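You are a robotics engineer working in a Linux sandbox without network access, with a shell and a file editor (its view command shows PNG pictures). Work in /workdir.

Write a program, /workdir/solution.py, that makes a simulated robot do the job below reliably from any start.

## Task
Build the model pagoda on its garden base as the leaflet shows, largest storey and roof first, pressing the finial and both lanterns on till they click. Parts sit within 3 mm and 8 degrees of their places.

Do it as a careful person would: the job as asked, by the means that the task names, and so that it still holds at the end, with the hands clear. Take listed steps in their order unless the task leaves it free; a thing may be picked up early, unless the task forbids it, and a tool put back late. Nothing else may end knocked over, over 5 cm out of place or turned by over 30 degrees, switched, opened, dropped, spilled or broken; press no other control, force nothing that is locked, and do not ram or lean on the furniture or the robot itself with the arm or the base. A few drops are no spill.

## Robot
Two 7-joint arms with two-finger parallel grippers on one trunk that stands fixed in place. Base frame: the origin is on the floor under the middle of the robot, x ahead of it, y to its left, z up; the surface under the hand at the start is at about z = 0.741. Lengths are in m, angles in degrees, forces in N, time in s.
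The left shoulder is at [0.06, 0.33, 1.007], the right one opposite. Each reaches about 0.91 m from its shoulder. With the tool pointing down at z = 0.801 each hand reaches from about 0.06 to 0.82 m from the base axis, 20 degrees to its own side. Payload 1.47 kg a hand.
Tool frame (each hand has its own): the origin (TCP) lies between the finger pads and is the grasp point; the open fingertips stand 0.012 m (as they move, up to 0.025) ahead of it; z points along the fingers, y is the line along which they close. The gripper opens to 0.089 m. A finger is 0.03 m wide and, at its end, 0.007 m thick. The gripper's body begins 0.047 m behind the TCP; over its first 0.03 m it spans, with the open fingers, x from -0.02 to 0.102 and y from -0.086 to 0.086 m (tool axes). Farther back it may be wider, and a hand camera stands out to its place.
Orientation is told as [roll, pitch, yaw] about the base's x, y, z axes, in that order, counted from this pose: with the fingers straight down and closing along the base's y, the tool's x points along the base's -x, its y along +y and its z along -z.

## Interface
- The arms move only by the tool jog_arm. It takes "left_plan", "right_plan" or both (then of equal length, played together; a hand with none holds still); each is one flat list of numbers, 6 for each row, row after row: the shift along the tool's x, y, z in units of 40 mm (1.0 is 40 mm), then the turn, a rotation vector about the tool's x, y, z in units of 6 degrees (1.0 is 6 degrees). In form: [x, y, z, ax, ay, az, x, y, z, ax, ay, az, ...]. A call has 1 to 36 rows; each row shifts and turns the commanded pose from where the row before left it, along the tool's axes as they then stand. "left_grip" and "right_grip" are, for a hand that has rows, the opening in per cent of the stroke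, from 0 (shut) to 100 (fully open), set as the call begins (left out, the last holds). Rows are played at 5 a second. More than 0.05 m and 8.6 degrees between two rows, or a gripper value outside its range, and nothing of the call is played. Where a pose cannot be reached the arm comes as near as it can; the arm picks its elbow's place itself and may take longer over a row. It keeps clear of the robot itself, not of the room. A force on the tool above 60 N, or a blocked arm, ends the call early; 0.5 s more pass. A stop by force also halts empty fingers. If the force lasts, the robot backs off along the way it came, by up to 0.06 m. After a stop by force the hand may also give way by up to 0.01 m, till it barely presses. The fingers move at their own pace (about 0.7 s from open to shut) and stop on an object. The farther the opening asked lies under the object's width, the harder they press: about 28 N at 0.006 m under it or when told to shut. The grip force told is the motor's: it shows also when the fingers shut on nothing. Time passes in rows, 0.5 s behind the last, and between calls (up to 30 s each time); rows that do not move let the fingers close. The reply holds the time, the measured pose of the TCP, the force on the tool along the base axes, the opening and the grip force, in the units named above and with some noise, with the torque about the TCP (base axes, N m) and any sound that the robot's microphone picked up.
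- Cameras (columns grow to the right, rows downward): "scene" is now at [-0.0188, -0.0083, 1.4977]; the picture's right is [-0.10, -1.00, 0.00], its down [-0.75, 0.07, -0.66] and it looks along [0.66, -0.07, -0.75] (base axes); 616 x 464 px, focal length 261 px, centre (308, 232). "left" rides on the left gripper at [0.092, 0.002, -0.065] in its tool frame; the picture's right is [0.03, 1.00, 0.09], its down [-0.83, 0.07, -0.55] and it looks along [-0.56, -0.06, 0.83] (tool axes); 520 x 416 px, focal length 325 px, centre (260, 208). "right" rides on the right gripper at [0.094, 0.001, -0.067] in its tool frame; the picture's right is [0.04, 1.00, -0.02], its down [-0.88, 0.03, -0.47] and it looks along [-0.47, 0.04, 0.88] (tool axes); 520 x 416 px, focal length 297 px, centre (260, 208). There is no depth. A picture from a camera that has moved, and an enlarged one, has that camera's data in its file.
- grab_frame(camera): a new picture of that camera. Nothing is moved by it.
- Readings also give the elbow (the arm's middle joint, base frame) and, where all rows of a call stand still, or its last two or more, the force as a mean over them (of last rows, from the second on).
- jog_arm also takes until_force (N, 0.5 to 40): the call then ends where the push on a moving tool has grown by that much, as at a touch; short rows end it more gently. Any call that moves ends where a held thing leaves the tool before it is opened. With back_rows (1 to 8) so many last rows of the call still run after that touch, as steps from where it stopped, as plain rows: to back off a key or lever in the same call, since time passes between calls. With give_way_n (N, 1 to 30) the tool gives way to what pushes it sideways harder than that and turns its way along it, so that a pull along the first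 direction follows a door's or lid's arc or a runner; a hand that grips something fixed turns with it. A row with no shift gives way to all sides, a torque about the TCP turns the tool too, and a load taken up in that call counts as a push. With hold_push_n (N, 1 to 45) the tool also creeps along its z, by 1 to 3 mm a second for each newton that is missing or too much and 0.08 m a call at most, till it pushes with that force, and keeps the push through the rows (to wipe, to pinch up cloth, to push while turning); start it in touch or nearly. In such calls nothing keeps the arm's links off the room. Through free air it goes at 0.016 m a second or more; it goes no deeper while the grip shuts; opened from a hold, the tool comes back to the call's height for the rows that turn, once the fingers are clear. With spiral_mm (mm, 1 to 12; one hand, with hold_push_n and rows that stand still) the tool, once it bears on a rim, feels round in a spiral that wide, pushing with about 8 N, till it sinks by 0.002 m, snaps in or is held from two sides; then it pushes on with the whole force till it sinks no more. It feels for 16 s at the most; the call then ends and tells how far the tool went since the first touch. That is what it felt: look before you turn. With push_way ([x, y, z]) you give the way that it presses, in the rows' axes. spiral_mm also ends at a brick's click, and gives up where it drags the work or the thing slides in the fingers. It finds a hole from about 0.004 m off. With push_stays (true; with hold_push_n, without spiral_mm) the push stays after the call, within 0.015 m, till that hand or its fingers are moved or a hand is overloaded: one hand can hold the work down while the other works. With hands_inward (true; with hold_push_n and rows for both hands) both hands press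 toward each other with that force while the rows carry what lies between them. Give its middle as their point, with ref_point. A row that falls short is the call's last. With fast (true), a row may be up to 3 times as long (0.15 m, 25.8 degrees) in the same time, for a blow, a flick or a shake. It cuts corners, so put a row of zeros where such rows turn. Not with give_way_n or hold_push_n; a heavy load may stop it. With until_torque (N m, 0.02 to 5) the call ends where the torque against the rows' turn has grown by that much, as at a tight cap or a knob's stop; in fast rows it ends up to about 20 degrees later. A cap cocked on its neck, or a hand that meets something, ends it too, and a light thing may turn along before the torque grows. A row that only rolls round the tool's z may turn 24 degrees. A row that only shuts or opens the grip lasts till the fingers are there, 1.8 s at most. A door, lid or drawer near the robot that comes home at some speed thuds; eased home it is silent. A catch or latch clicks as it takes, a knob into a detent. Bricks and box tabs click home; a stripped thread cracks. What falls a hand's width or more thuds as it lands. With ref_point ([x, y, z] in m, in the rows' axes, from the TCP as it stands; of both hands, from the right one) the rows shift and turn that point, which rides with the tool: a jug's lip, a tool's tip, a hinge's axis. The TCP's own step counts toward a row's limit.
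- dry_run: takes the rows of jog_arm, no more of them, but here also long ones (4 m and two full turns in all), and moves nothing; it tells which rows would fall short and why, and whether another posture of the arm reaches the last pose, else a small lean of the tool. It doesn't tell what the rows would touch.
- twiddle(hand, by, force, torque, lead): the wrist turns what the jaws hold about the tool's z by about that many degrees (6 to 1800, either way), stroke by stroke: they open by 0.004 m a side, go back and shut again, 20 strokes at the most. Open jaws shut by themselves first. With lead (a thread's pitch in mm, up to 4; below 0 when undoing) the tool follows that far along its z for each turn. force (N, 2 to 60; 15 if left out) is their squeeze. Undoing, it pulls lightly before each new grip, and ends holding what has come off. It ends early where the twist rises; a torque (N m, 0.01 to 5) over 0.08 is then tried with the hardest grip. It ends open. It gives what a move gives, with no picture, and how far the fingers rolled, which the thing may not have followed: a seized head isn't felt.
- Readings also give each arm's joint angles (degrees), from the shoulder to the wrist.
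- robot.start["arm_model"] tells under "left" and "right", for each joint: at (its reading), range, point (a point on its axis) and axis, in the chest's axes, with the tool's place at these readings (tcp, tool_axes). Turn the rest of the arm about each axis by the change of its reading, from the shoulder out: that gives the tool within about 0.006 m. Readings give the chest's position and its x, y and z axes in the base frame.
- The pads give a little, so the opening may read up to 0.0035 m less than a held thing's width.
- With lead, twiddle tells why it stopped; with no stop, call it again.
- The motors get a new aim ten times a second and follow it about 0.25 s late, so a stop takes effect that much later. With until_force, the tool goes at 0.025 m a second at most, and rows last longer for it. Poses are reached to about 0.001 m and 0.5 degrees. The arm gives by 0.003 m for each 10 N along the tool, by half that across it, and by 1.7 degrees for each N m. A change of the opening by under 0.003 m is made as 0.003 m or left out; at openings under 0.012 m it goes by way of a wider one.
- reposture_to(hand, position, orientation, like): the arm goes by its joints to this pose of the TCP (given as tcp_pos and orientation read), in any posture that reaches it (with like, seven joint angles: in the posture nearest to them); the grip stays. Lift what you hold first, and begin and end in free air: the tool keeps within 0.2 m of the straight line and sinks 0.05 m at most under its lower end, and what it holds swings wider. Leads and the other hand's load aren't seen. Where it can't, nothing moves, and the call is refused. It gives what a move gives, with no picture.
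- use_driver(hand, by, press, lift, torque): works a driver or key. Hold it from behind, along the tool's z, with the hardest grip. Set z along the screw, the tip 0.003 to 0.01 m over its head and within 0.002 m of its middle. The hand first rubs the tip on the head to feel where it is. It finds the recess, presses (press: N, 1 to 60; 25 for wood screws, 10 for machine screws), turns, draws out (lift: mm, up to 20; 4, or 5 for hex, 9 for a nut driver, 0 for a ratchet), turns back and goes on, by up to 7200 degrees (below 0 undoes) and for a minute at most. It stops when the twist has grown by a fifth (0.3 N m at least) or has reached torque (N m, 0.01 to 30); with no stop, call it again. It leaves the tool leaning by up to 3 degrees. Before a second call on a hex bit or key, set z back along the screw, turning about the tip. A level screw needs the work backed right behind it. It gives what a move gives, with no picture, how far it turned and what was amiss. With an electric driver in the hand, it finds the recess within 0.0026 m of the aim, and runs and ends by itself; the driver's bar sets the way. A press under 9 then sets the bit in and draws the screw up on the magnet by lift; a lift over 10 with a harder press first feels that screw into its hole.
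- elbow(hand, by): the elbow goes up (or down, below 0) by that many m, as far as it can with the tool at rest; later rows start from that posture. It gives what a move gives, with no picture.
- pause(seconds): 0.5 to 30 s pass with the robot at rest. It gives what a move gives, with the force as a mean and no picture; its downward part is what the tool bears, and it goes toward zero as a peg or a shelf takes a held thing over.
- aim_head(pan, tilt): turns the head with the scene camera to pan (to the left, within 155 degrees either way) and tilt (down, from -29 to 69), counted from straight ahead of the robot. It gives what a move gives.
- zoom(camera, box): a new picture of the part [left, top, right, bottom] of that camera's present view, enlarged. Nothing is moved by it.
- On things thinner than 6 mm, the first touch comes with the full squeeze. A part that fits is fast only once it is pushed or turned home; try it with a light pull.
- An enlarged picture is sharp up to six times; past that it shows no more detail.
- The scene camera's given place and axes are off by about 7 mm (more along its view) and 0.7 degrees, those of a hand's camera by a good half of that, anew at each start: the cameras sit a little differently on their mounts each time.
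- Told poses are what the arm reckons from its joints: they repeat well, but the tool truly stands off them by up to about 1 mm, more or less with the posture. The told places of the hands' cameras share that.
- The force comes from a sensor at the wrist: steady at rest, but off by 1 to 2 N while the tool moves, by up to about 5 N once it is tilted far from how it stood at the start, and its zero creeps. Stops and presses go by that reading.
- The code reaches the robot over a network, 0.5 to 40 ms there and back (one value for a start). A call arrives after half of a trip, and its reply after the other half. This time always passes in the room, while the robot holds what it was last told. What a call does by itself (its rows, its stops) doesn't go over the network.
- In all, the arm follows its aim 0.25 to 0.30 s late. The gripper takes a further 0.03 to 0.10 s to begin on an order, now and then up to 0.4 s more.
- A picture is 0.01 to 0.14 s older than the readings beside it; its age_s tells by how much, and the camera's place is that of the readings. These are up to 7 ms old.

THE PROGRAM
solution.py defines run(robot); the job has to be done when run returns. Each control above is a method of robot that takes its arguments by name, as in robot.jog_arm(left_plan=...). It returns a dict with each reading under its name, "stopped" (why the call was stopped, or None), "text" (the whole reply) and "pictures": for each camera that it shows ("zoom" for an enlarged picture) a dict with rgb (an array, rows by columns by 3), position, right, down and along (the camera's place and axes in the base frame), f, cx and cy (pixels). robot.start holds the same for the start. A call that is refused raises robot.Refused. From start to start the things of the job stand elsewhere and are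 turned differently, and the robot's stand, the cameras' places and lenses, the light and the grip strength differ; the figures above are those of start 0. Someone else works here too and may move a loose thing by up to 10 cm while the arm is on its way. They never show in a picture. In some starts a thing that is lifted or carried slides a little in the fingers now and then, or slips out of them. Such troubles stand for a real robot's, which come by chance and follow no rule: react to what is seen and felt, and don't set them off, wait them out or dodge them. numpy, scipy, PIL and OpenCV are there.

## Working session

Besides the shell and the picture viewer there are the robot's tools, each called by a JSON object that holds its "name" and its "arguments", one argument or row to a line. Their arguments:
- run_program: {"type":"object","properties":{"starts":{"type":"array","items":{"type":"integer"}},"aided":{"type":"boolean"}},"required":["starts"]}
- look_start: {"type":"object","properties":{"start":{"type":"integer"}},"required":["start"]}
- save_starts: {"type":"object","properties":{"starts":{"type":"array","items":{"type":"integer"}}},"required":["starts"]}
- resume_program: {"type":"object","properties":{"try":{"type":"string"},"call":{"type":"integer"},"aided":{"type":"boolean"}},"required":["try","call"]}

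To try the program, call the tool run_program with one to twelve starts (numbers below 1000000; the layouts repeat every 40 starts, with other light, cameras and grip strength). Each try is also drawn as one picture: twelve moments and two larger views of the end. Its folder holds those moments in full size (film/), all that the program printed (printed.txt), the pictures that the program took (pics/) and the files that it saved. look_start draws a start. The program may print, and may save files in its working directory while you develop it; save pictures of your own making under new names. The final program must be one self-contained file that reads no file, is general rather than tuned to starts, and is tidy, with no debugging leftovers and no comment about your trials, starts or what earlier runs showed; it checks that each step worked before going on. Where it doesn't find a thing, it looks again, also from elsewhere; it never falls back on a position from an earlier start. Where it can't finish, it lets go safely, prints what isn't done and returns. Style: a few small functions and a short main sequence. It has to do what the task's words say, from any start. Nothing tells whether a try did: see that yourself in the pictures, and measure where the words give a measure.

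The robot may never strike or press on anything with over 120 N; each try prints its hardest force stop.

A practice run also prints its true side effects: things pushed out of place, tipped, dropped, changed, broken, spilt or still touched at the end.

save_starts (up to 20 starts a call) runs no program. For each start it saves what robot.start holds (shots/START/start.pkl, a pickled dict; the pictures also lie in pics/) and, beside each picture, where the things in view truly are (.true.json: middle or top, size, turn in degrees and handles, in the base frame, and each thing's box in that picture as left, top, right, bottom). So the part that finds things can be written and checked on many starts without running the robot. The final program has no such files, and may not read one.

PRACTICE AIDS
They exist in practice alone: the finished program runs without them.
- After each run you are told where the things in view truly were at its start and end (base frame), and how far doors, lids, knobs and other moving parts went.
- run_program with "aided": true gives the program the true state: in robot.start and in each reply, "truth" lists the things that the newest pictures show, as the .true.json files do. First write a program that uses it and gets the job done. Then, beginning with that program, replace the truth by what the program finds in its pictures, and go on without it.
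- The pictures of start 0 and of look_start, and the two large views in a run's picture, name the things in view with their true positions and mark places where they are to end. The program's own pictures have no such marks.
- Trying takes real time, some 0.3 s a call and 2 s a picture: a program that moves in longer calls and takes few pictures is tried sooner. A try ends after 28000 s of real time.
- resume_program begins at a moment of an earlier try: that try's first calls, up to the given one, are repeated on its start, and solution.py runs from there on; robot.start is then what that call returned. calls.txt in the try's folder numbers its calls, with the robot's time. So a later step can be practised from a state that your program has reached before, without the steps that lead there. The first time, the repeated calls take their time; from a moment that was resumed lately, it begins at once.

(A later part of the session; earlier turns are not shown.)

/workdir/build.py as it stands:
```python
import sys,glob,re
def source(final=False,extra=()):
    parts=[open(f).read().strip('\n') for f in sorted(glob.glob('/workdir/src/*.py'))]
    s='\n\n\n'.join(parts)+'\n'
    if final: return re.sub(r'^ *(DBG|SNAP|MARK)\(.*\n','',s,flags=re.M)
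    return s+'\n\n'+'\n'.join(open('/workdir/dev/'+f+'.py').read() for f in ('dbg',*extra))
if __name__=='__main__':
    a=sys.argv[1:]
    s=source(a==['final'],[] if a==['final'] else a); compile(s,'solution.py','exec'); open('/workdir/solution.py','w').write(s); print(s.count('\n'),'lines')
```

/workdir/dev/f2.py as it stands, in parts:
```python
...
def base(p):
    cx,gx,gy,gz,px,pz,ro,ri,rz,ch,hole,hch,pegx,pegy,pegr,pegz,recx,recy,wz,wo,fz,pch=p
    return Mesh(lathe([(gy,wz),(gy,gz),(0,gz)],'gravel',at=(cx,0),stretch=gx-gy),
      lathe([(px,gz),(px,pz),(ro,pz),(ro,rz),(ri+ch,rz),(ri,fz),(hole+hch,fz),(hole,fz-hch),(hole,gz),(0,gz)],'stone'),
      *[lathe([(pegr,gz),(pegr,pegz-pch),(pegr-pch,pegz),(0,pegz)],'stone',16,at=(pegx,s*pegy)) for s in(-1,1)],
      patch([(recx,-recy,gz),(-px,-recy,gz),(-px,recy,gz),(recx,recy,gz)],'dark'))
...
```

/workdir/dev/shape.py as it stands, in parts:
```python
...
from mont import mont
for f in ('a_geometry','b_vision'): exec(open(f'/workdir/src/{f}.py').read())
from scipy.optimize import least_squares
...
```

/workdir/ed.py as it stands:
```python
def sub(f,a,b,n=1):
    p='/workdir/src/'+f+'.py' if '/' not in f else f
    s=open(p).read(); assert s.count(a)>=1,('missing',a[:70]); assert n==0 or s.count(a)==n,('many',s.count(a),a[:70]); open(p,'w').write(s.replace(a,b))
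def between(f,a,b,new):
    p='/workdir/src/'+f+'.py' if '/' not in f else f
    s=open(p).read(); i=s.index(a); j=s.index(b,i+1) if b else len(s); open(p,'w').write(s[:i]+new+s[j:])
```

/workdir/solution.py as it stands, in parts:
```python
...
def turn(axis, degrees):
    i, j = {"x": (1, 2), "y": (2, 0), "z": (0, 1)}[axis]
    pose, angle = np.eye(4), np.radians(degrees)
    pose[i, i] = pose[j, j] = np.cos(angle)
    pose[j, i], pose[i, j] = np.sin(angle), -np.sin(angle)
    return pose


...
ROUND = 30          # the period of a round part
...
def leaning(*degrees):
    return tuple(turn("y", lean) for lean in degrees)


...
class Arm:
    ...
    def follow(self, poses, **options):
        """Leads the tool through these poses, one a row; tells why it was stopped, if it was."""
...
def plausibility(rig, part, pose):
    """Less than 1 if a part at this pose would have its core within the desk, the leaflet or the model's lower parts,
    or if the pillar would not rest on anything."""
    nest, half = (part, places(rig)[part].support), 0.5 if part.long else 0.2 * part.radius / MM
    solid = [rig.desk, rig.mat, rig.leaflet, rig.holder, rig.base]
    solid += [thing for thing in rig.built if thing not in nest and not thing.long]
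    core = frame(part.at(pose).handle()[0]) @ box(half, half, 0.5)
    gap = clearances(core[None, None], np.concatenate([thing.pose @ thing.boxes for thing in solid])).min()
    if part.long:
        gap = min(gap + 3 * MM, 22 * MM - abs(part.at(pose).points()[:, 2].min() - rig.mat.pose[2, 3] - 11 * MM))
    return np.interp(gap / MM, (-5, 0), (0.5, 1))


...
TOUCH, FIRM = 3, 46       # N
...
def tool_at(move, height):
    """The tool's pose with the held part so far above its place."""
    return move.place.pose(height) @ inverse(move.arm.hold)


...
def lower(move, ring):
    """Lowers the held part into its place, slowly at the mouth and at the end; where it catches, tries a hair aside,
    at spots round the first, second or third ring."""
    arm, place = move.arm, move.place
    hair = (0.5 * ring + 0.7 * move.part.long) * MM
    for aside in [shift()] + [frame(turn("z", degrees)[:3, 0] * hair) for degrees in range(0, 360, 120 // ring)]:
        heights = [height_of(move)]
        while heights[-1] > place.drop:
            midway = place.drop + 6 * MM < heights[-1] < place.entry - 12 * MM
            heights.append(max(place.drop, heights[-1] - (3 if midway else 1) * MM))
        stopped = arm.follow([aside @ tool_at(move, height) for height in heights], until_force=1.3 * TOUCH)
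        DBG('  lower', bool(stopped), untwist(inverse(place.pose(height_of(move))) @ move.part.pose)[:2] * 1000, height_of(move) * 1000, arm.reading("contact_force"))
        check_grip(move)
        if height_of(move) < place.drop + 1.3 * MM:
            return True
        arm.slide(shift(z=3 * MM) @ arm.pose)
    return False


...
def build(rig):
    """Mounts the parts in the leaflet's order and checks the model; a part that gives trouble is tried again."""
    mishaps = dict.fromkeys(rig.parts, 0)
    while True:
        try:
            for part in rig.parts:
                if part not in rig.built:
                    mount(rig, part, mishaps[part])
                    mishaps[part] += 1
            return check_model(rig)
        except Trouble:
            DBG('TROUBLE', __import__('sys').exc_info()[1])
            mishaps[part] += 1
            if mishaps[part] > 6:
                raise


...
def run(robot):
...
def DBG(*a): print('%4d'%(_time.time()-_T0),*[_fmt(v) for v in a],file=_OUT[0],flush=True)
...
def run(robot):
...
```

View /workdir/runs/049_start51/film.png

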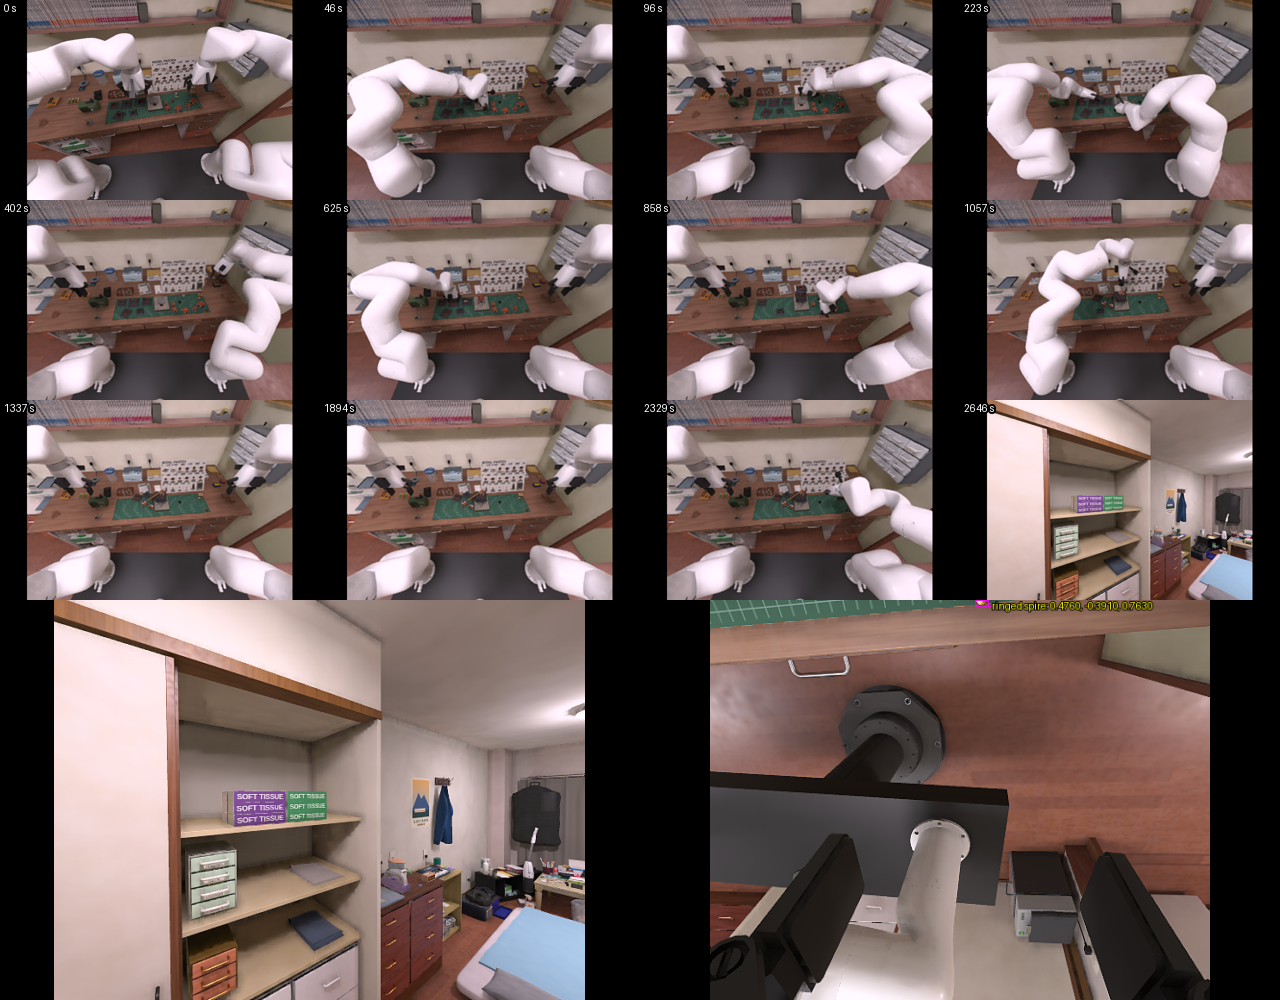

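```bash
cd /workdir; head -2 runs/049_start51/dbg.txt | cut -c1-100; tail -2 runs/049_start51/dbg.txt | cut -c1-100; ls -l --time-style=full-iso runs/049_start51 | awk '{print $6,$7,$9}' | sort | sed -n '2,4p;$p'; ls -l --time-style=full-iso solution.py
```

```text
1501 ===== 13 pillar call 910 t 1179.500
1524   pillar [0.13] [0.13]
4498 ENDED the pillar is not to be found
4522 done 2646.300 calls 2038 built 13
1970-01-01 00:00:00.000000000 calls.txt
1970-01-01 00:00:00.000000000 film.png
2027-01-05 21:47:22.693789138 solution.py
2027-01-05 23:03:46.658267982 film
-rw-r--r-- 1 agent agent 198343 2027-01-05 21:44:49.097908263 +0000 solution.py
```

```bash
cd /workdir && cat > /tmp/e.py <<'E'
from ed import *
sub('g_survey','''    solid += [thing for thing in rig.built if thing not in nest and not thing.long]''','''    solid += [thing for thing in rig.built if thing not in nest and not (thing.long or part.long)]''',1)
sub('j_act','''        stopped = arm.follow([aside @ tool_at(move, height) for height in heights], until_force=1.3 * TOUCH)
        DBG('  lower', bool(stopped), ''','''        arm.follow([aside @ tool_at(move, height) for height in heights], until_force=1.3 * TOUCH)
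        DBG('  lower', ''',1)
sub('k_main','''                    mishaps[part] += 1
            return''','''                    mishaps[part] += 1      # if it has to be mounted again, it has come off
            return''',1)
E
PYTHONPATH=. python3 /tmp/e.py; python3 build.py final; cat > /tmp/lint.py <<'E'
import ast,collections,builtins
src=open('/workdir/solution.py').read(); T=ast.parse(src)
for f in ast.walk(T):
    if isinstance(f,ast.FunctionDef):
        st={n.id for n in ast.walk(f) if isinstance(n,ast.Name) and isinstance(n.ctx,ast.Store)}|{a.arg for a in f.args.args}
        ld={n.id for n in ast.walk(f) if isinstance(n,ast.Name) and isinstance(n.ctx,ast.Load)}
        u=st-ld-{'_','self'}
        if u: print('unused',f.name,u)
        if f.end_lineno-f.lineno>33: print('long',f.name,f.end_lineno-f.lineno)
loads={n.id for n in ast.walk(T) if isinstance(n,ast.Name) and isinstance(n.ctx,ast.Load)}|{n.attr for n in ast.walk(T) if isinstance(n,ast.Attribute) and isinstance(n.ctx,ast.Load)}
defs={n.name for n in ast.walk(T) if isinstance(n,(ast.FunctionDef,ast.ClassDef))}|{n.id for s in T.body if isinstance(s,ast.Assign) for n in ast.walk(s) if isinstance(n,ast.Name) and isinstance(n.ctx,ast.Store)}|{(a.asname or a.name) for s in T.body if isinstance(s,(ast.Import,ast.ImportFrom)) for a in s.names}
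print('never used',defs-loads)
alls={n.id for n in ast.walk(T) if isinstance(n,ast.Name) and isinstance(n.ctx,ast.Store)}|{a.arg for a in ast.walk(T) if isinstance(a,ast.arg)}|defs|set(dir(builtins))|{h.name for h in ast.walk(T) if isinstance(h,ast.ExceptHandler)}
print('undefined',{n.id for n in ast.walk(T) if isinstance(n,ast.Name)}-alls)
print(collections.Counter(len(l)//10*10 for l in src.split('\n') if len(l)>=110))
E
python3 /tmp/lint.py; grep -n -i -E "open\(|pickle|truth|start [0-9]|trial|DBG|SNAP|print\(" solution.py | cut -c1-160; awk 'length>130 {print FILENAME": "FNR": "$0}' solution.py; sed -n 1,30p solution.py
```

```text
2409 lines
never used {'__init__'}
undefined set()
Counter({110: 130, 120: 34, 130: 4})
764:        self.clicked = (self.clicked or "snap" in heard or "click" in heard) and "pop" not in heard
1822:def by_trial(point, judge):
1859:    cost, tool, width = by_trial(part.centre(), judge)
1929:    cost, tool, (start, length) = by_trial(part.centre(), judge)
2406:        print(f"Stopped, because {trouble}. Not done: {', '.join(left) or 'the last check'}.")
solution.py: 256:     return Shape([lathe(profile, "gold", 20)], tiers((6.7, 20), (4, 24)), "gold", ROUND, ((13.4, 0, 0, 8.65),), rests=leaning(0, 92))
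solution.py: 1267:     rivals += [part.at(rival.pose @ shift(z=SHAFT * part.mm) @ turn("x", 180)) for rival in rivals if part.long and rival.pose[2, 2] < 0.5]
solution.py: 1744:     room = clearances(posts, np.array([*rig.obstacles([rig.desk, rig.mat]), *shunned]), 0.09).min(1) - np.abs(spots) @ (0.1, 0.03, 0)
import contextlib
import copy
import functools
import heapq
import itertools
from dataclasses import dataclass, replace

import cv2
import numpy as np
from scipy.spatial.transform import Rotation

MM = 0.001
UP = np.array([0.0, 0.0, 1.0])
HANDS = ("left", "right")
OPEN = 0.089
RANDOM = np.random.default_rng(0)


class Trouble(Exception):
    """A step did not work."""


# ---------------------------------------------------------------- poses (4 x 4 matrices)

def first(items):
    return items[0]


def unit(v):
    v = np.asarray(v, float)
```

```bash
cd /workdir && cat > /tmp/e.py <<'E'
from ed import *
sub('a_geometry','import contextlib\n','''"""Builds the model pagoda on its garden base.

The kit's parts are found by matching models of their shapes to the pictures. One hand carries each part to its place
while the other looks on; every step is checked by sight, by the grip's width, by touch or by the click.
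The main sequence is run(), at the end of the file.
"""
import contextlib
''',1)
sub('b_shapes','''"gold", ROUND, ((13.4, 0, 0, 8.65),), rests=leaning(0, 92))''','''"gold", ROUND, ((13.4, 0, 0, 8.65),),
                 rests=leaning(0, 92))''',1)
sub('g_survey','''@ turn("x", 180)) for rival in rivals if part.long''','''@ turn("x", 180))
               for rival in rivals if part.long''',1)
sub('i_plan','''*shunned]), 0.09).min(1) - np.abs(spots) @ (0.1, 0.03, 0)''','''*shunned]), 0.09).min(1)
    room -= np.abs(spots) @ (0.1, 0.03, 0)''',1)
sub('i_rescue','by_trial','by_sampling',3)
E
PYTHONPATH=. python3 /tmp/e.py; python3 build.py final; python3 /tmp/lint.py; python3 -c "import solution"; rm -rf bak/src_15; cp -r src bak/src_15; cp solution.py bak/final_15.py
```

```text
2418 lines
never used {'__init__'}
undefined set()
Counter({110: 132, 120: 34, 130: 1})
```

{"name": "run_program", "arguments": {
  "starts": [140,141,142,143,144,145,146,147,148,149,150,151]
}}

```text
start 140: the program ran to its end; ended at 1470 s after 1111 calls; force stops 0; side effects: none; picture: runs/050_start140/film.png
truly, at the start (base frame, m): pagoda storey middle [0.469, -0.456, 0.764], turned 45.0 degrees; pagoda roof middle [0.486, 0.218, 0.755], turned 84.0 degrees; pagoda storey middle [0.459, -0.322, 0.761], turned -173.0 degrees; pagoda roof middle [0.482, 0.107, 0.755], turned 175.0 degrees; pagoda storey middle [0.456, -0.236, 0.761], turned -152.0 degrees; pagoda roof middle [0.593, 0.141, 0.755], turned 176.0 degrees; pagoda storey middle [0.448, -0.38, 0.761], turned -84.0 degrees; pagoda roof middle [0.593, 0.023, 0.755], turned 79.0 degrees; pagoda storey middle [0.565, -0.216, 0.761], turned -47.0 degrees; pagoda roof middle [0.645, 0.303, 0.755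], turned 163.0 degrees; heart pillar middle [0.606, -0.489, 0.874], turned 40.0 degrees; spire block middle [0.526, -0.311, 0.751], turned -2.0 degrees; ringed spire middle [0.671, -0.094, 0.756], turned 70.0 degrees; stone stair middle [0.617, -0.558, 0.744], turned -80.0 degrees; spire finial middle [0.523, -0.411, 0.757], turned 105.0 degrees; stone lantern middle [0.616, -0.308, 0.763], turned 2.0 degrees
truly, at the end (base frame, m): pagoda roof middle [0.58, -0.108, 0.811], turned 89.0 degrees; pagoda roof middle [0.58, -0.108, 0.848], turned 89.0 degrees; pagoda roof middle [0.58, -0.108, 0.884], turned 179.0 degrees; pagoda roof middle [0.58, -0.108, 0.921], turned 89.0 degrees; pagoda storey middle [0.58, -0.108, 0.937], turned -1.0 degrees; pagoda roof middle [0.581, -0.107, 0.957], turned -91.0 degrees; spire block middle [0.58, -0.107, 0.964], turned 1.0 degrees; ringed spire middle [0.581, -0.107, 0.988], turned 129.0 degrees; stone stair middle [0.534, -0.107, 0.761], turned -91.0 degrees; spire finial middle [0.58, -0.107, 1.021], turned 168.0 degrees; stone lantern middle [0.501, -0.059, 0.777], turned 5.0 degrees; stone lantern middle [0.499, -0.153, 0.777], turned 151.0 degrees; wind-up radio crank middle [0.624, 0.433, 0.836], turned to -0.0 degrees (shut 0.0, open 360.0); bunch of keys middle [0.478, 0.455, 0.741], turned 26.0 degrees; wind-up radio middle [0.62, 0.466, 0.78], turned -84.0 degrees; washers drawer middle [0.52, -0.811, 1.081], slid to 0.0 (shut 0.0, open 0.095)
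truly, parts that move: wind-up radio crank turns from 0 (shut) to 360 (open) degrees: -0 at the start, -0 to -0 on the way, -0 at the end; washers drawer slides from 0 (shut) to 95 (open) mm: 0 at the start, 0 to 0 on the way, 0 at the end

start 141: the program ran to its end; ended at 1435 s after 1091 calls; force stops 0; side effects: none; picture: runs/050_start141/film.png
truly, at the start (base frame, m): pagoda storey middle [0.532, -0.164, 0.763], turned 51.0 degrees; pagoda roof middle [0.517, 0.246, 0.753], turned 95.0 degrees; pagoda storey middle [0.569, -0.336, 0.759], turned -14.0 degrees; pagoda roof middle [0.635, 0.323, 0.753], turned -94.0 degrees; pagoda storey middle [0.515, -0.091, 0.759], turned -7.0 degrees; pagoda roof middle [0.508, 0.391, 0.753], turned -93.0 degrees; pagoda storey middle [0.555, -0.233, 0.759], turned -64.0 degrees; pagoda roof middle [0.639, 0.195, 0.753], turned 148.0 degrees; pagoda storey middle [0.586, -0.068, 0.759], turned 172.0 degrees; pagoda roof middle [0.627, 0.428, 0.753], turned -11.0 degrees; heart pillar middle [0.705, -0.335, 0.877], turned -170.0 degrees; spire block middle [0.617, -0.126, 0.749], turned -24.0 degrees; ringed spire middle [0.524, -0.284, 0.763], turned 103.0 degrees; stone stair middle [0.63, -0.264, 0.75], turned 8.0 degrees; spire finial middle [0.644, -0.34, 0.75], turned -52.0 degrees; stone lantern middle [0.692, -0.188, 0.762], turned -101.0 degrees
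truly, at the end (base frame, m): pagoda roof middle [0.639, 0.054, 0.812], turned 94.0 degrees; pagoda roof middle [0.639, 0.054, 0.85], turned -86.0 degrees; pagoda roof middle [0.639, 0.055, 0.887], turned -86.0 degrees; pagoda roof middle [0.639, 0.055, 0.925], turned -176.0 degrees; pagoda storey middle [0.639, 0.055, 0.943], turned -86.0 degrees; pagoda roof middle [0.639, 0.055, 0.963], turned 4.0 degrees; spire block middle [0.639, 0.055, 0.97], turned 4.0 degrees; ringed spire middle [0.638, 0.055, 0.995], turned 165.0 degrees; stone stair middle [0.591, 0.052, 0.76], turned -85.0 degrees; spire finial middle [0.638, 0.055, 1.029], turned -141.0 degrees; stone lantern middle [0.552, 0.098, 0.776], turned -77.0 degrees; stone lantern middle [0.56, 0.001, 0.776], turned -172.0 degrees; washers drawer middle [0.646, -0.65, 1.079], slid to 0.0 (shut 0.0, open 0.095); cells drawer middle [0.646, -0.65, 1.138], slid to 0.0 (shut 0.0, open 0.095); spares drawer middle [0.646, -0.65, 1.02], slid to 0.0 (shut 0.0, open 0.095); wind-up radio crank middle [0.631, 0.555, 0.834], turned to -0.0 degrees (shut 0.0, open 360.0)
truly, parts that move: washers drawer slides from 0 (shut) to 95 (open) mm: 0 at the start, 0 to 0 on the way, 0 at the end; cells drawer slides from 0 (shut) to 95 (open) mm: 0 at the start, 0 to 0 on the way, 0 at the end; spares drawer slides from 0 (shut) to 95 (open) mm: 0 at the start, 0 to 0 on the way, 0 at the end; wind-up radio crank turns from 0 (shut) to 360 (open) degrees: -0 at the start, -0 to -0 on the way, -0 at the end

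start 142: the program ran to its end; ended at 1476 s after 1116 calls; force stops 0; side effects: none; picture: runs/050_start142/film.png
truly, at the start (base frame, m): pagoda storey middle [0.529, -0.184, 0.762], turned -141.0 degrees; pagoda roof middle [0.509, 0.363, 0.752], turned 99.0 degrees; pagoda storey middle [0.541, -0.354, 0.758], turned 43.0 degrees; pagoda roof middle [0.635, 0.297, 0.752], turned -170.0 degrees; pagoda storey middle [0.537, -0.101, 0.758], turned -40.0 degrees; pagoda roof middle [0.649, 0.177, 0.752], turned 72.0 degrees; pagoda storey middle [0.543, -0.278, 0.758], turned 95.0 degrees; pagoda roof middle [0.506, 0.222, 0.752], turned -4.0 degrees; pagoda storey middle [0.613, -0.099, 0.758], turned 108.0 degrees; pagoda roof middle [0.614, 0.445, 0.752], turned -114.0 degrees; heart pillar middle [0.695, -0.373, 0.878], turned -87.0 degrees; spire block middle [0.613, -0.194, 0.748], turned 21.0 degrees; ringed spire middle [0.727, -0.395, 0.762], turned -15.0 degrees; stone stair middle [0.687, -0.246, 0.749], turned -151.0 degrees; spire finial middle [0.687, -0.42, 0.741], turned -142.0 degrees; stone lantern middle [0.697, -0.205, 0.761], turned -116.0 degrees
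truly, at the end (base frame, m): pagoda roof middle [0.635, 0.025, 0.812], turned 93.0 degrees; pagoda roof middle [0.635, 0.025, 0.85], turned -177.0 degrees; pagoda roof middle [0.635, 0.025, 0.889], turned 93.0 degrees; pagoda roof middle [0.635, 0.025, 0.927], turned 3.0 degrees; pagoda storey middle [0.634, 0.025, 0.945], turned -177.0 degrees; pagoda roof middle [0.634, 0.025, 0.966], turned 3.0 degrees; spire block middle [0.634, 0.026, 0.973], turned 3.0 degrees; ringed spire middle [0.633, 0.026, 0.999], turned 31.0 degrees; stone stair middle [0.585, 0.023, 0.759], turned -87.0 degrees; spire finial middle [0.634, 0.025, 1.034], turned -175.0 degrees; stone lantern middle [0.547, 0.071, 0.775], turned -89.0 degrees; stone lantern middle [0.553, -0.028, 0.775], turned -118.0 degrees; washers drawer middle [0.629, -0.679, 1.077], slid to 0.0 (shut 0.0, open 0.095); cells drawer middle [0.629, -0.679, 1.136], slid to 0.0 (shut 0.0, open 0.095); wind-up radio crank middle [0.634, 0.582, 0.833], turned to -0.0 degrees (shut 0.0, open 360.0)
truly, parts that move: wind-up radio crank turns from 0 (shut) to 360 (open) degrees: -0 at the start, -0 to -0 on the way, -0 at the end; cells drawer slides from 0 (shut) to 95 (open) mm: 0 at the start, 0 to 0 on the way, 0 at the end; calculator clear button slides from 0 (shut) to 2 (open) mm: -0 at the start, -0 to -0 on the way, -0 at the end; calculator zero button slides from 0 (shut) to 2 (open) mm: -0 at the start, -0 to -0 on the way, -0 at the end; calculator equals button slides from 0 (shut) to 2 (open) mm: -0 at the start, -0 to -0 on the way, -0 at the end; calculator plus button slides from 0 (shut) to 2 (open) mm: -0 at the start, -0 to -0 on the way, -0 at the end; wind-up radio mode switch slides from 0 (shut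) to 16 (open) mm: 0 at the start, 0 to 0 on the way, 0 at the end; washers drawer slides from 0 (shut) to 95 (open) mm: 0 at the start, 0 to 0 on the way, 0 at the end

start 143: the program ran to its end; ended at 1397 s after 1043 calls; force stops 0; side effects: none; picture: runs/050_start143/film.png
truly, at the start (base frame, m): pagoda storey middle [0.609, -0.175, 0.776], turned 5.0 degrees; pagoda roof middle [0.674, 0.301, 0.767], turned -169.0 degrees; pagoda storey middle [0.643, -0.395, 0.771], turned 2.0 degrees; pagoda roof middle [0.532, 0.347, 0.767], turned -130.0 degrees; pagoda storey middle [0.609, -0.109, 0.773], turned 89.0 degrees; pagoda roof middle [0.68, 0.164, 0.767], turned 7.0 degrees; pagoda storey middle [0.585, -0.236, 0.773], turned 88.0 degrees; pagoda roof middle [0.546, 0.222, 0.767], turned 174.0 degrees; pagoda storey middle [0.667, -0.092, 0.773], turned 132.0 degrees; pagoda roof middle [0.65, 0.447, 0.767], turned -21.0 degrees; heart pillar middle [0.768, -0.342, 0.888], turned -130.0 degrees; spire block middle [0.668, -0.144, 0.763], turned -8.0 degrees; ringed spire middle [0.773, -0.227, 0.776], turned -154.0 degrees; stone stair middle [0.797, -0.394, 0.756], turned -39.0 degrees; stone lantern middle [0.751, -0.152, 0.776], turned 104.0 degrees; stone lantern middle [0.73, -0.35, 0.767], turned 76.0 degrees
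truly, at the end (base frame, m): pagoda roof middle [0.688, 0.039, 0.824], turned -173.0 degrees; pagoda roof middle [0.688, 0.039, 0.861], turned -83.0 degrees; pagoda roof middle [0.689, 0.039, 0.898], turned 97.0 degrees; pagoda storey middle [0.689, 0.039, 0.915], turned 97.0 degrees; pagoda roof middle [0.689, 0.039, 0.935], turned -173.0 degrees; pagoda storey middle [0.689, 0.039, 0.952], turned 97.0 degrees; pagoda roof middle [0.689, 0.039, 0.972], turned 97.0 degrees; spire block middle [0.689, 0.039, 0.979], turned 6.0 degrees; ringed spire middle [0.689, 0.039, 1.004], turned -131.0 degrees; stone stair middle [0.641, 0.034, 0.773], turned -84.0 degrees; spire finial middle [0.688, 0.039, 1.037], turned -155.0 degrees; stone lantern middle [0.603, 0.077, 0.789], turned 138.0 degrees; stone lantern middle [0.614, -0.017, 0.789], turned -44.0 degrees; wind-up radio crank middle [0.668, 0.571, 0.849], turned to -0.0 degrees (shut 0.0, open 360.0); washers drawer middle [0.723, -0.665, 1.093], slid to 0.0 (shut 0.0, open 0.095)
truly, parts that move: wind-up radio crank turns from 0 (shut) to 360 (open) degrees: -0 at the start, -0 to -0 on the way, -0 at the end; washers drawer slides from 0 (shut) to 95 (open) mm: 0 at the start, 0 to 0 on the way, 0 at the end

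start 144: the program ran to its end; ended at 1670 s after 1254 calls; force stops 0; side effects: none; picture: runs/050_start144/film.png
truly, at the start (base frame, m): pagoda storey middle [0.547, -0.144, 0.771], turned 3.0 degrees; pagoda roof middle [0.546, 0.367, 0.762], turned -178.0 degrees; pagoda storey middle [0.571, -0.317, 0.767], turned 56.0 degrees; pagoda roof middle [0.667, 0.301, 0.762], turned 15.0 degrees; pagoda storey middle [0.52, -0.072, 0.767], turned -9.0 degrees; pagoda roof middle [0.547, 0.256, 0.762], turned 1.0 degrees; pagoda storey middle [0.53, -0.23, 0.767], turned -59.0 degrees; pagoda roof middle [0.707, 0.423, 0.763], turned -134.0 degrees; pagoda storey middle [0.619, -0.053, 0.767], turned 13.0 degrees; pagoda roof middle [0.667, 0.198, 0.762], turned 17.0 degrees; heart pillar middle [0.678, -0.318, 0.879], turned 21.0 degrees; spire block middle [0.595, -0.139, 0.758], turned 92.0 degrees; ringed spire middle [0.71, -0.385, 0.763], turned 95.0 degrees; stone stair middle [0.628, -0.296, 0.758], turned -177.0 degrees; spire finial middle [0.727, -0.318, 0.751], turned -132.0 degrees; stone lantern middle [0.671, -0.164, 0.77], turned -141.0 degrees
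truly, at the end (base frame, m): pagoda roof middle [0.647, 0.057, 0.817], turned 179.0 degrees; pagoda roof middle [0.647, 0.056, 0.853], turned -1.0 degrees; pagoda roof middle [0.647, 0.057, 0.889], turned -1.0 degrees; pagoda storey middle [0.647, 0.057, 0.905], turned 0.0 degrees; pagoda roof middle [0.647, 0.057, 0.924], turned 180.0 degrees; pagoda storey middle [0.647, 0.057, 0.941], turned 90.0 degrees; pagoda roof middle [0.647, 0.057, 0.96], turned 0.0 degrees; spire block middle [0.647, 0.057, 0.967], turned 90.0 degrees; ringed spire middle [0.648, 0.057, 0.991], turned 142.0 degrees; stone stair middle [0.601, 0.056, 0.768], turned -91.0 degrees; spire finial middle [0.647, 0.057, 1.024], turned -87.0 degrees; stone lantern middle [0.569, 0.103, 0.783], turned -126.0 degrees; stone lantern middle [0.567, 0.011, 0.783], turned 113.0 degrees; cells drawer middle [0.597, -0.647, 1.147], slid to 0.0 (shut 0.0, open 0.095); fuses drawer middle [0.726, -0.648, 1.088], slid to 0.0 (shut 0.0, open 0.095); coins drawer middle [0.726, -0.648, 1.147], slid to 0.0 (shut 0.0, open 0.095)
truly, parts that move: right pencil drawer slides from 0 (shut) to 300 (open) mm: 0 at the start, 0 to 0 on the way, 0 at the end; cells drawer slides from 0 (shut) to 95 (open) mm: 0 at the start, 0 to 0 on the way, 0 at the end; fuses drawer slides from 0 (shut) to 95 (open) mm: 0 at the start, 0 to 0 on the way, 0 at the end; calculator zero button slides from 0 (shut) to 2 (open) mm: -0 at the start, -0 to -0 on the way, -0 at the end; wind-up radio crank turns from 0 (shut) to 360 (open) degrees: -0 at the start, -0 to -0 on the way, -0 at the end; calculator clear button slides from 0 (shut) to 2 (open) mm: -0 at the start, -0 to -0 on the way, -0 at the end; calculator equals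 button slides from 0 (shut) to 2 (open) mm: -0 at the start, -0 to -0 on the way, -0 at the end; calculator three button slides from 0 (shut) to 2 (open) mm: -0 at the start, -0 to -0 on the way, -0 at the end

start 145: the program ran to its end; ended at 1879 s after 1282 calls; force stops 0; side effects: none; picture: runs/050_start145/film.png
truly, at the start (base frame, m): pagoda storey middle [0.513, -0.474, 0.774], turned 134.0 degrees; pagoda roof middle [0.684, 0.095, 0.765], turned 85.0 degrees; pagoda storey middle [0.533, -0.335, 0.771], turned 152.0 degrees; pagoda roof middle [0.703, -0.022, 0.765], turned -10.0 degrees; pagoda storey middle [0.531, -0.267, 0.771], turned -97.0 degrees; pagoda roof middle [0.555, 0.18, 0.765], turned 82.0 degrees; pagoda storey middle [0.521, -0.393, 0.771], turned -40.0 degrees; pagoda roof middle [0.544, 0.056, 0.765], turned 130.0 degrees; pagoda storey middle [0.598, -0.272, 0.771], turned -162.0 degrees; pagoda roof middle [0.759, 0.272, 0.763], turned 75.0 degrees; spire block middle [0.613, -0.352, 0.761], turned 50.0 degrees; ringed spire middle [0.736, -0.263, 0.767], turned -180.0 degrees; stone stair middle [0.679, -0.265, 0.762], turned 51.0 degrees; spire finial middle [0.627, -0.531, 0.762], turned -17.0 degrees; stone lantern middle [0.656, -0.363, 0.774], turned -48.0 degrees; stone lantern middle [0.684, -0.513, 0.765], turned -152.0 degrees
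truly, at the end (base frame, m): pagoda roof middle [0.663, -0.152, 0.821], turned 83.0 degrees; pagoda roof middle [0.663, -0.152, 0.857], turned -7.0 degrees; pagoda roof middle [0.663, -0.153, 0.893], turned -7.0 degrees; pagoda roof middle [0.663, -0.152, 0.929], turned 82.0 degrees; pagoda storey middle [0.663, -0.152, 0.946], turned 172.0 degrees; pagoda roof middle [0.663, -0.152, 0.965], turned -7.0 degrees; spire block middle [0.663, -0.152, 0.972], turned 83.0 degrees; ringed spire middle [0.663, -0.152, 0.996], turned 175.0 degrees; stone stair middle [0.618, -0.147, 0.771], turned -97.0 degrees; spire finial middle [0.663, -0.152, 1.029], turned 133.0 degrees; stone lantern middle [0.59, -0.096, 0.787], turned -12.0 degrees; stone lantern middle [0.579, -0.189, 0.787], turned 65.0 degrees
truly, parts that move: right pencil drawer slides from 0 (shut) to 300 (open) mm: 50.6 at the start, 50.6 to 50.6 on the way, 50.6 at the end; left pencil drawer slides from 0 (shut) to 300 (open) mm: 0 at the start, 0 to 0 on the way, 0 at the end; wind-up radio crank turns from 0 (shut) to 360 (open) degrees: -0 at the start, -0 to -0 on the way, -0 at the end; corks drawer slides from 0 (shut) to 95 (open) mm: 0 at the start, 0 to 0 on the way, 0 at the end; washers drawer slides from 0 (shut) to 95 (open) mm: 0 at the start, 0 to 0 on the way, 0 at the end; calculator equals button slides from 0 (shut) to 2 (open) mm: -0 at the start, -0 to -0 on the way, -0 at the end; calculator plus button slides from 0 (shut) to 2 (open) mm: -0 at the start, -0 to -0 on the way, -0 at the end; spares drawer slides from 0 (shut) to 95 (open) mm: 0 at the start, 0 to 0 on the way, 0 at the end

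start 146: the program ran to its end; ended at 1579 s after 1207 calls; force stops 0; side effects: none; picture: runs/050_start146/film.png
truly, at the start (base frame, m): pagoda storey middle [0.566, -0.366, 0.765], turned -6.0 degrees; pagoda roof middle [0.752, 0.113, 0.756], turned 70.0 degrees; pagoda storey middle [0.603, -0.499, 0.761], turned -166.0 degrees; pagoda roof middle [0.646, 0.18, 0.756], turned 69.0 degrees; pagoda storey middle [0.597, -0.257, 0.761], turned 69.0 degrees; pagoda roof middle [0.739, -0.015, 0.756], turned -18.0 degrees; pagoda storey middle [0.553, -0.44, 0.761], turned -18.0 degrees; pagoda roof middle [0.605, 0.045, 0.756], turned -56.0 degrees; pagoda storey middle [0.656, -0.27, 0.761], turned 160.0 degrees; pagoda roof middle [0.771, 0.224, 0.756], turned -8.0 degrees; spire block middle [0.651, -0.364, 0.751], turned 179.0 degrees; ringed spire middle [0.712, -0.487, 0.765], turned 174.0 degrees; stone stair middle [0.548, -0.263, 0.752], turned 75.0 degrees; stone lantern middle [0.73, -0.362, 0.764], turned -147.0 degrees; stone lantern middle [0.678, -0.532, 0.755], turned -37.0 degrees; green craft board middle [0.672, -0.149, 0.756], turned -96.0 degrees
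truly, at the end (base frame, m): pagoda roof middle [0.713, -0.153, 0.814], turned 84.0 degrees; pagoda roof middle [0.713, -0.153, 0.852], turned -6.0 degrees; pagoda roof middle [0.713, -0.154, 0.89], turned -6.0 degrees; pagoda storey middle [0.713, -0.154, 0.907], turned -6.0 degrees; pagoda roof middle [0.713, -0.154, 0.928], turned -96.0 degrees; pagoda storey middle [0.713, -0.154, 0.945], turned 84.0 degrees; pagoda roof middle [0.713, -0.154, 0.965], turned -6.0 degrees; spire block middle [0.713, -0.153, 0.973], turned 174.0 degrees; ringed spire middle [0.713, -0.153, 0.998], turned 173.0 degrees; stone stair middle [0.664, -0.149, 0.762], turned -95.0 degrees; spire finial middle [0.712, -0.153, 1.032], turned -91.0 degrees; stone lantern middle [0.635, -0.097, 0.778], turned -107.0 degrees; stone lantern middle [0.625, -0.194, 0.778], turned 60.0 degrees

start 147: the program ran to its end; ended at 1605 s after 1211 calls; force stops 0; side effects: none; picture: runs/050_start147/film.png
truly, at the start (base frame, m): pagoda storey middle [0.477, -0.137, 0.76], turned -20.0 degrees; pagoda roof middle [0.568, 0.346, 0.751], turned 95.0 degrees; pagoda storey middle [0.489, -0.28, 0.757], turned -55.0 degrees; pagoda roof middle [0.423, 0.415, 0.751], turned -93.0 degrees; pagoda storey middle [0.469, -0.048, 0.757], turned 63.0 degrees; pagoda roof middle [0.576, 0.226, 0.751], turned 11.0 degrees; pagoda storey middle [0.476, -0.208, 0.757], turned 62.0 degrees; pagoda roof middle [0.467, 0.28, 0.751], turned 13.0 degrees; pagoda storey middle [0.538, -0.062, 0.757], turned -41.0 degrees; pagoda roof middle [0.605, 0.464, 0.751], turned -173.0 degrees; heart pillar middle [0.657, -0.308, 0.876], turned 87.0 degrees; spire block middle [0.566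, -0.101, 0.747], turned -95.0 degrees; ringed spire middle [0.587, -0.323, 0.76], turned -79.0 degrees; stone stair middle [0.576, -0.163, 0.748], turned -179.0 degrees; spire finial middle [0.558, -0.254, 0.753], turned -88.0 degrees; stone lantern middle [0.631, -0.117, 0.76], turned 119.0 degrees
truly, at the end (base frame, m): pagoda roof middle [0.581, 0.086, 0.81], turned 96.0 degrees; pagoda roof middle [0.581, 0.086, 0.848], turned -84.0 degrees; pagoda roof middle [0.581, 0.087, 0.886], turned 6.0 degrees; pagoda roof middle [0.581, 0.087, 0.925], turned 6.0 degrees; pagoda storey middle [0.581, 0.087, 0.942], turned 6.0 degrees; pagoda roof middle [0.581, 0.087, 0.963], turned -174.0 degrees; spire block middle [0.581, 0.087, 0.97], turned -84.0 degrees; ringed spire middle [0.581, 0.087, 0.996], turned -35.0 degrees; stone stair middle [0.534, 0.081, 0.757], turned -85.0 degrees; spire finial middle [0.581, 0.087, 1.03], turned -70.0 degrees; stone lantern middle [0.494, 0.127, 0.774], turned 136.0 degrees; stone lantern middle [0.503, 0.029, 0.774], turned 128.0 degrees; cells drawer middle [0.604, -0.62, 1.135], slid to 0.0 (shut 0.0, open 0.095); washers drawer middle [0.604, -0.62, 1.076], slid to 0.0 (shut 0.0, open 0.095); spares drawer middle [0.604, -0.62, 1.017], slid to 0.0 (shut 0.0, open 0.095); wind-up radio crank middle [0.551, 0.587, 0.832], turned to -0.0 degrees (shut 0.0, open 360.0)
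truly, parts that move: cells drawer slides from 0 (shut) to 95 (open) mm: 0 at the start, 0 to 0 on the way, 0 at the end; washers drawer slides from 0 (shut) to 95 (open) mm: 0 at the start, 0 to 0 on the way, 0 at the end; spares drawer slides from 0 (shut) to 95 (open) mm: 0 at the start, 0 to 0 on the way, 0 at the end; wind-up radio crank turns from 0 (shut) to 360 (open) degrees: -0 at the start, -0 to -0 on the way, -0 at the end; wind-up radio mode switch slides from 0 (shut) to 16 (open) mm: 0 at the start, 0 to 0 on the way, 0 at the end; right pencil drawer slides from 0 (shut) to 300 (open) mm: 31.3 at the start, 31.3 to 31.3 on the way, 31.3 at the end; top desk drawer slides from 0 (shut) to 364 (open) mm: 0 at the start, 0 to 0 on the way, 0 at the end; corks drawer slides from 0 (shut) to 95 (open) mm: 0 at the start, 0 to 0 on the way, 0 at the end

start 148: the program ran to its end; ended at 1561 s after 1184 calls; force stops 0; side effects: none; picture: runs/050_start148/film.png
truly, at the start (base frame, m): pagoda storey middle [0.493, -0.229, 0.761], turned 1.0 degrees; pagoda roof middle [0.668, 0.239, 0.751], turned 94.0 degrees; pagoda storey middle [0.51, -0.365, 0.757], turned 87.0 degrees; pagoda roof middle [0.541, 0.194, 0.751], turned 84.0 degrees; pagoda storey middle [0.491, -0.134, 0.757], turned 94.0 degrees; pagoda roof middle [0.557, 0.307, 0.751], turned -111.0 degrees; pagoda storey middle [0.496, -0.303, 0.757], turned 46.0 degrees; pagoda roof middle [0.649, 0.121, 0.751], turned 15.0 degrees; pagoda storey middle [0.589, -0.13, 0.757], turned -131.0 degrees; pagoda roof middle [0.717, 0.408, 0.751], turned 80.0 degrees; heart pillar middle [0.619, -0.415, 0.876], turned -164.0 degrees; spire block middle [0.585,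 -0.231, 0.747], turned -82.0 degrees; ringed spire middle [0.661, -0.462, 0.753], turned -129.0 degrees; stone stair middle [0.64, -0.133, 0.748], turned 101.0 degrees; spire finial middle [0.608, -0.368, 0.748], turned -122.0 degrees; stone lantern middle [0.663, -0.23, 0.76], turned 159.0 degrees
truly, at the end (base frame, m): pagoda roof middle [0.635, -0.013, 0.81], turned 86.0 degrees; pagoda roof middle [0.635, -0.014, 0.848], turned 86.0 degrees; pagoda roof middle [0.636, -0.014, 0.886], turned -94.0 degrees; pagoda roof middle [0.635, -0.014, 0.924], turned -4.0 degrees; pagoda storey middle [0.635, -0.014, 0.942], turned -93.0 degrees; pagoda roof middle [0.636, -0.014, 0.962], turned -94.0 degrees; spire block middle [0.636, -0.014, 0.969], turned -94.0 degrees; ringed spire middle [0.636, -0.015, 0.995], turned -24.0 degrees; stone stair middle [0.587, -0.011, 0.758], turned -94.0 degrees; spire finial middle [0.636, -0.014, 1.029], turned -147.0 degrees; stone lantern middle [0.555, 0.041, 0.774], turned 163.0 degrees; stone lantern middle [0.549, -0.057, 0.774], turned 171.0 degrees; cells drawer middle [0.544, -0.713, 1.136], slid to 0.0 (shut 0.0, open 0.095); washers drawer middle [0.544, -0.713, 1.077], slid to 0.0 (shut 0.0, open 0.095); spares drawer middle [0.544, -0.713, 1.018], slid to 0.0 (shut 0.0, open 0.095); coins drawer middle [0.673, -0.722, 1.136], slid to 0.0 (shut 0.0, open 0.095)
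truly, parts that move: calculator plus button slides from 0 (shut) to 2 (open) mm: -0 at the start, -0 to -0 on the way, -0 at the end; wind-up radio crank turns from 0 (shut) to 360 (open) degrees: -0 at the start, -0 to -0 on the way, -0 at the end; cells drawer slides from 0 (shut) to 95 (open) mm: 0 at the start, 0 to 0 on the way, 0 at the end; washers drawer slides from 0 (shut) to 95 (open) mm: 0 at the start, 0 to 0 on the way, 0 at the end; spares drawer slides from 0 (shut) to 95 (open) mm: 0 at the start, 0 to 0 on the way, 0 at the end; calculator clear button slides from 0 (shut) to 2 (open) mm: -0 at the start, -0 to -0 on the way, -0 at the end; calculator one button slides from 0 (shut) to 2 (open) mm: -0 at the start, -0 to -0 on the way, -0 at the end; calculator zero button slides from 0 (shut) to 2 (open) mm: -0 at the start, -0 to -0 on the way, -0 at the end

start 149: the program ran to its end; ended at 1519 s after 1175 calls; force stops 0; side effects: none; picture: runs/050_start149/film.png
truly, at the start (base frame, m): pagoda storey middle [0.515, -0.11, 0.759], turned -92.0 degrees; pagoda roof middle [0.644, 0.345, 0.749], turned 88.0 degrees; pagoda storey middle [0.512, -0.286, 0.755], turned -173.0 degrees; pagoda roof middle [0.651, 0.223, 0.749], turned -89.0 degrees; pagoda storey middle [0.513, -0.046, 0.755], turned -173.0 degrees; pagoda roof middle [0.516, 0.262, 0.749], turned 86.0 degrees; pagoda storey middle [0.521, -0.213, 0.755], turned -136.0 degrees; pagoda roof middle [0.518, 0.415, 0.749], turned -80.0 degrees; pagoda storey middle [0.591, -0.022, 0.755], turned 41.0 degrees; pagoda roof middle [0.648, 0.47, 0.749], turned -20.0 degrees; heart pillar middle [0.676, -0.304, 0.872], turned 170.0 degrees; spire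 block middle [0.58, -0.115, 0.745], turned -133.0 degrees; ringed spire middle [0.453, -0.265, 0.739], turned 86.0 degrees; stone stair middle [0.694, -0.197, 0.746], turned -75.0 degrees; spire finial middle [0.644, -0.336, 0.746], turned -101.0 degrees; stone lantern middle [0.661, -0.153, 0.758], turned 86.0 degrees
truly, at the end (base frame, m): pagoda roof middle [0.63, 0.088, 0.807], turned 91.0 degrees; pagoda roof middle [0.63, 0.087, 0.845], turned -88.0 degrees; pagoda roof middle [0.63, 0.088, 0.882], turned 92.0 degrees; pagoda roof middle [0.63, 0.087, 0.92], turned -88.0 degrees; pagoda storey middle [0.63, 0.087, 0.938], turned 2.0 degrees; pagoda roof middle [0.63, 0.087, 0.958], turned 2.0 degrees; spire block middle [0.631, 0.087, 0.965], turned -88.0 degrees; ringed spire middle [0.631, 0.087, 0.99], turned 25.0 degrees; stone stair middle [0.581, 0.086, 0.756], turned -88.0 degrees; spire finial middle [0.631, 0.087, 1.024], turned -159.0 degrees; stone lantern middle [0.546, 0.134, 0.772], turned 105.0 degrees; stone lantern middle [0.548, 0.037, 0.772], turned -173.0 degrees; cells drawer middle [0.601, -0.618, 1.134], slid to -0.0 (shut 0.0, open 0.095); washers drawer middle [0.601, -0.618, 1.075], slid to 0.0 (shut 0.0, open 0.095); spares drawer middle [0.601, -0.618, 1.016], slid to 0.0 (shut 0.0, open 0.095); coins drawer middle [0.73, -0.615, 1.134], slid to 0.0 (shut 0.0, open 0.095)
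truly, parts that move: cells drawer slides from 0 (shut) to 95 (open) mm: -0 at the start, -0 to -0 on the way, -0 at the end; spares drawer slides from 0 (shut) to 95 (open) mm: 0 at the start, 0 to 0 on the way, 0 at the end; wind-up radio crank turns from 0 (shut) to 360 (open) degrees: -0 at the start, -0 to -0 on the way, -0 at the end; washers drawer slides from 0 (shut) to 95 (open) mm: 0 at the start, 0 to 0 on the way, 0 at the end; coins drawer slides from 0 (shut) to 95 (open) mm: 0 at the start, 0 to 0 on the way, 0 at the end; fuses drawer slides from 0 (shut) to 95 (open) mm: 0 at the start, 0 to 0 on the way, 0 at the end; clips drawer slides from 0 (shut) to 95 (open) mm: 0 at the start, 0 to 0 on the way, 0 at the end; top desk drawer slides from 0 (shut) to 364 (open) mm: 0 at the start, 0 to 0 on the way, 0 at the end

start 150: the program ran to its end; ended at 1402 s after 1035 calls; force stops 0; side effects: none; picture: runs/050_start150/film.png
truly, at the start (base frame, m): pagoda storey middle [0.512, -0.193, 0.776], turned -179.0 degrees; pagoda roof middle [0.64, 0.258, 0.767], turned 98.0 degrees; pagoda storey middle [0.483, -0.337, 0.773], turned 90.0 degrees; pagoda roof middle [0.523, 0.346, 0.767], turned -177.0 degrees; pagoda storey middle [0.489, -0.118, 0.773], turned -85.0 degrees; pagoda roof middle [0.645, 0.141, 0.767], turned -173.0 degrees; pagoda storey middle [0.514, -0.253, 0.773], turned -31.0 degrees; pagoda roof middle [0.51, 0.198, 0.767], turned 125.0 degrees; pagoda storey middle [0.55, -0.129, 0.773], turned -14.0 degrees; pagoda roof middle [0.651, 0.442, 0.764], turned -22.0 degrees; heart pillar middle [0.637, -0.371, 0.885], turned 33.0 degrees; spire block middle [0.564, -0.198, 0.763], turned 18.0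 degrees; ringed spire middle [0.447, -0.124, 0.768], turned 92.0 degrees; stone stair middle [0.667, -0.142, 0.764], turned -136.0 degrees; spire finial middle [0.572, -0.329, 0.764], turned -122.0 degrees; stone lantern middle [0.623, -0.202, 0.775], turned 3.0 degrees
truly, at the end (base frame, m): pagoda roof middle [0.615, 0.007, 0.823], turned 88.0 degrees; pagoda roof middle [0.615, 0.007, 0.859], turned 178.0 degrees; pagoda roof middle [0.615, 0.007, 0.895], turned 178.0 degrees; pagoda roof middle [0.615, 0.007, 0.931], turned 178.0 degrees; pagoda storey middle [0.615, 0.007, 0.948], turned -2.0 degrees; pagoda roof middle [0.615, 0.006, 0.967], turned 178.0 degrees; spire block middle [0.615, 0.006, 0.974], turned -2.0 degrees; ringed spire middle [0.616, 0.006, 0.998], turned 126.0 degrees; stone stair middle [0.569, 0.008, 0.773], turned -92.0 degrees; spire finial middle [0.616, 0.006, 1.03], turned -141.0 degrees; stone lantern middle [0.537, 0.056, 0.788], turned 7.0 degrees; stone lantern middle [0.534, -0.037, 0.788], turned 175.0 degrees; washers drawer middle [0.548, -0.695, 1.093], slid to 0.0 (shut 0.0, open 0.095); cells drawer middle [0.548, -0.695, 1.152], slid to 0.0 (shut 0.0, open 0.095); spares drawer middle [0.548, -0.695, 1.034], slid to 0.0 (shut 0.0, open 0.095); bunch of keys middle [0.527, 0.537, 0.753], turned 4.0 degrees
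truly, parts that move: washers drawer slides from 0 (shut) to 95 (open) mm: 0 at the start, 0 to 0 on the way, 0 at the end; cells drawer slides from 0 (shut) to 95 (open) mm: 0 at the start, 0 to 0 on the way, 0 at the end; spares drawer slides from 0 (shut) to 95 (open) mm: 0 at the start, 0 to 0 on the way, 0 at the end; fuses drawer slides from 0 (shut) to 95 (open) mm: 0 at the start, 0 to 0 on the way, 0 at the end

start 151: the program ran to its end; ended at 1371 s after 1070 calls; force stops 0; side effects: none; picture: runs/050_start151/film.png
truly, at the start (base frame, m): pagoda storey middle [0.571, -0.233, 0.762], turned 93.0 degrees; pagoda roof middle [0.648, 0.267, 0.752], turned 98.0 degrees; pagoda storey middle [0.59, -0.386, 0.758], turned -137.0 degrees; pagoda roof middle [0.506, 0.308, 0.752], turned -21.0 degrees; pagoda storey middle [0.561, -0.124, 0.758], turned -172.0 degrees; pagoda roof middle [0.682, 0.153, 0.752], turned 86.0 degrees; pagoda storey middle [0.592, -0.314, 0.758], turned 102.0 degrees; pagoda roof middle [0.658, 0.41, 0.752], turned 100.0 degrees; pagoda storey middle [0.69, -0.119, 0.758], turned -175.0 degrees; pagoda roof middle [0.514, 0.163, 0.752], turned 155.0 degrees; heart pillar middle [0.757, -0.392, 0.877], turned 159.0 degrees; spire block middle [0.65, -0.237, 0.748], turned -30.0 degrees; ringed spire middle [0.697, -0.423, 0.762], turned 47.0 degrees; stone stair middle [0.681, -0.374, 0.749], turned 110.0 degrees; spire finial middle [0.786, -0.473, 0.741], turned -83.0 degrees; stone lantern middle [0.736, -0.212, 0.761], turned -111.0 degrees
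truly, at the end (base frame, m): pagoda roof middle [0.672, -0.003, 0.811], turned 97.0 degrees; pagoda roof middle [0.673, -0.004, 0.849], turned 7.0 degrees; pagoda roof middle [0.674, -0.004, 0.887], turned 97.0 degrees; pagoda roof middle [0.674, -0.004, 0.925], turned -173.0 degrees; pagoda storey middle [0.674, -0.003, 0.943], turned 97.0 degrees; pagoda roof middle [0.674, -0.003, 0.963], turned 97.0 degrees; spire block middle [0.674, -0.003, 0.971], turned 7.0 degrees; ringed spire middle [0.674, -0.003, 0.996], turned 107.0 degrees; stone stair middle [0.625, -0.009, 0.759], turned -83.0 degrees; spire finial middle [0.674, -0.003, 1.03], turned 147.0 degrees; stone lantern middle [0.584, 0.036, 0.775], turned -98.0 degrees; stone lantern middle [0.596, -0.061, 0.775], turned -80.0 degrees; wind-up radio crank middle [0.627, 0.516, 0.833], turned to -0.0 degrees (shut 0.0, open 360.0); bunch of keys middle [0.503, 0.526, 0.737], turned 34.0 degrees
truly, parts that move: wind-up radio crank turns from 0 (shut) to 360 (open) degrees: -0 at the start, -0 to -0 on the way, -0 at the end
```

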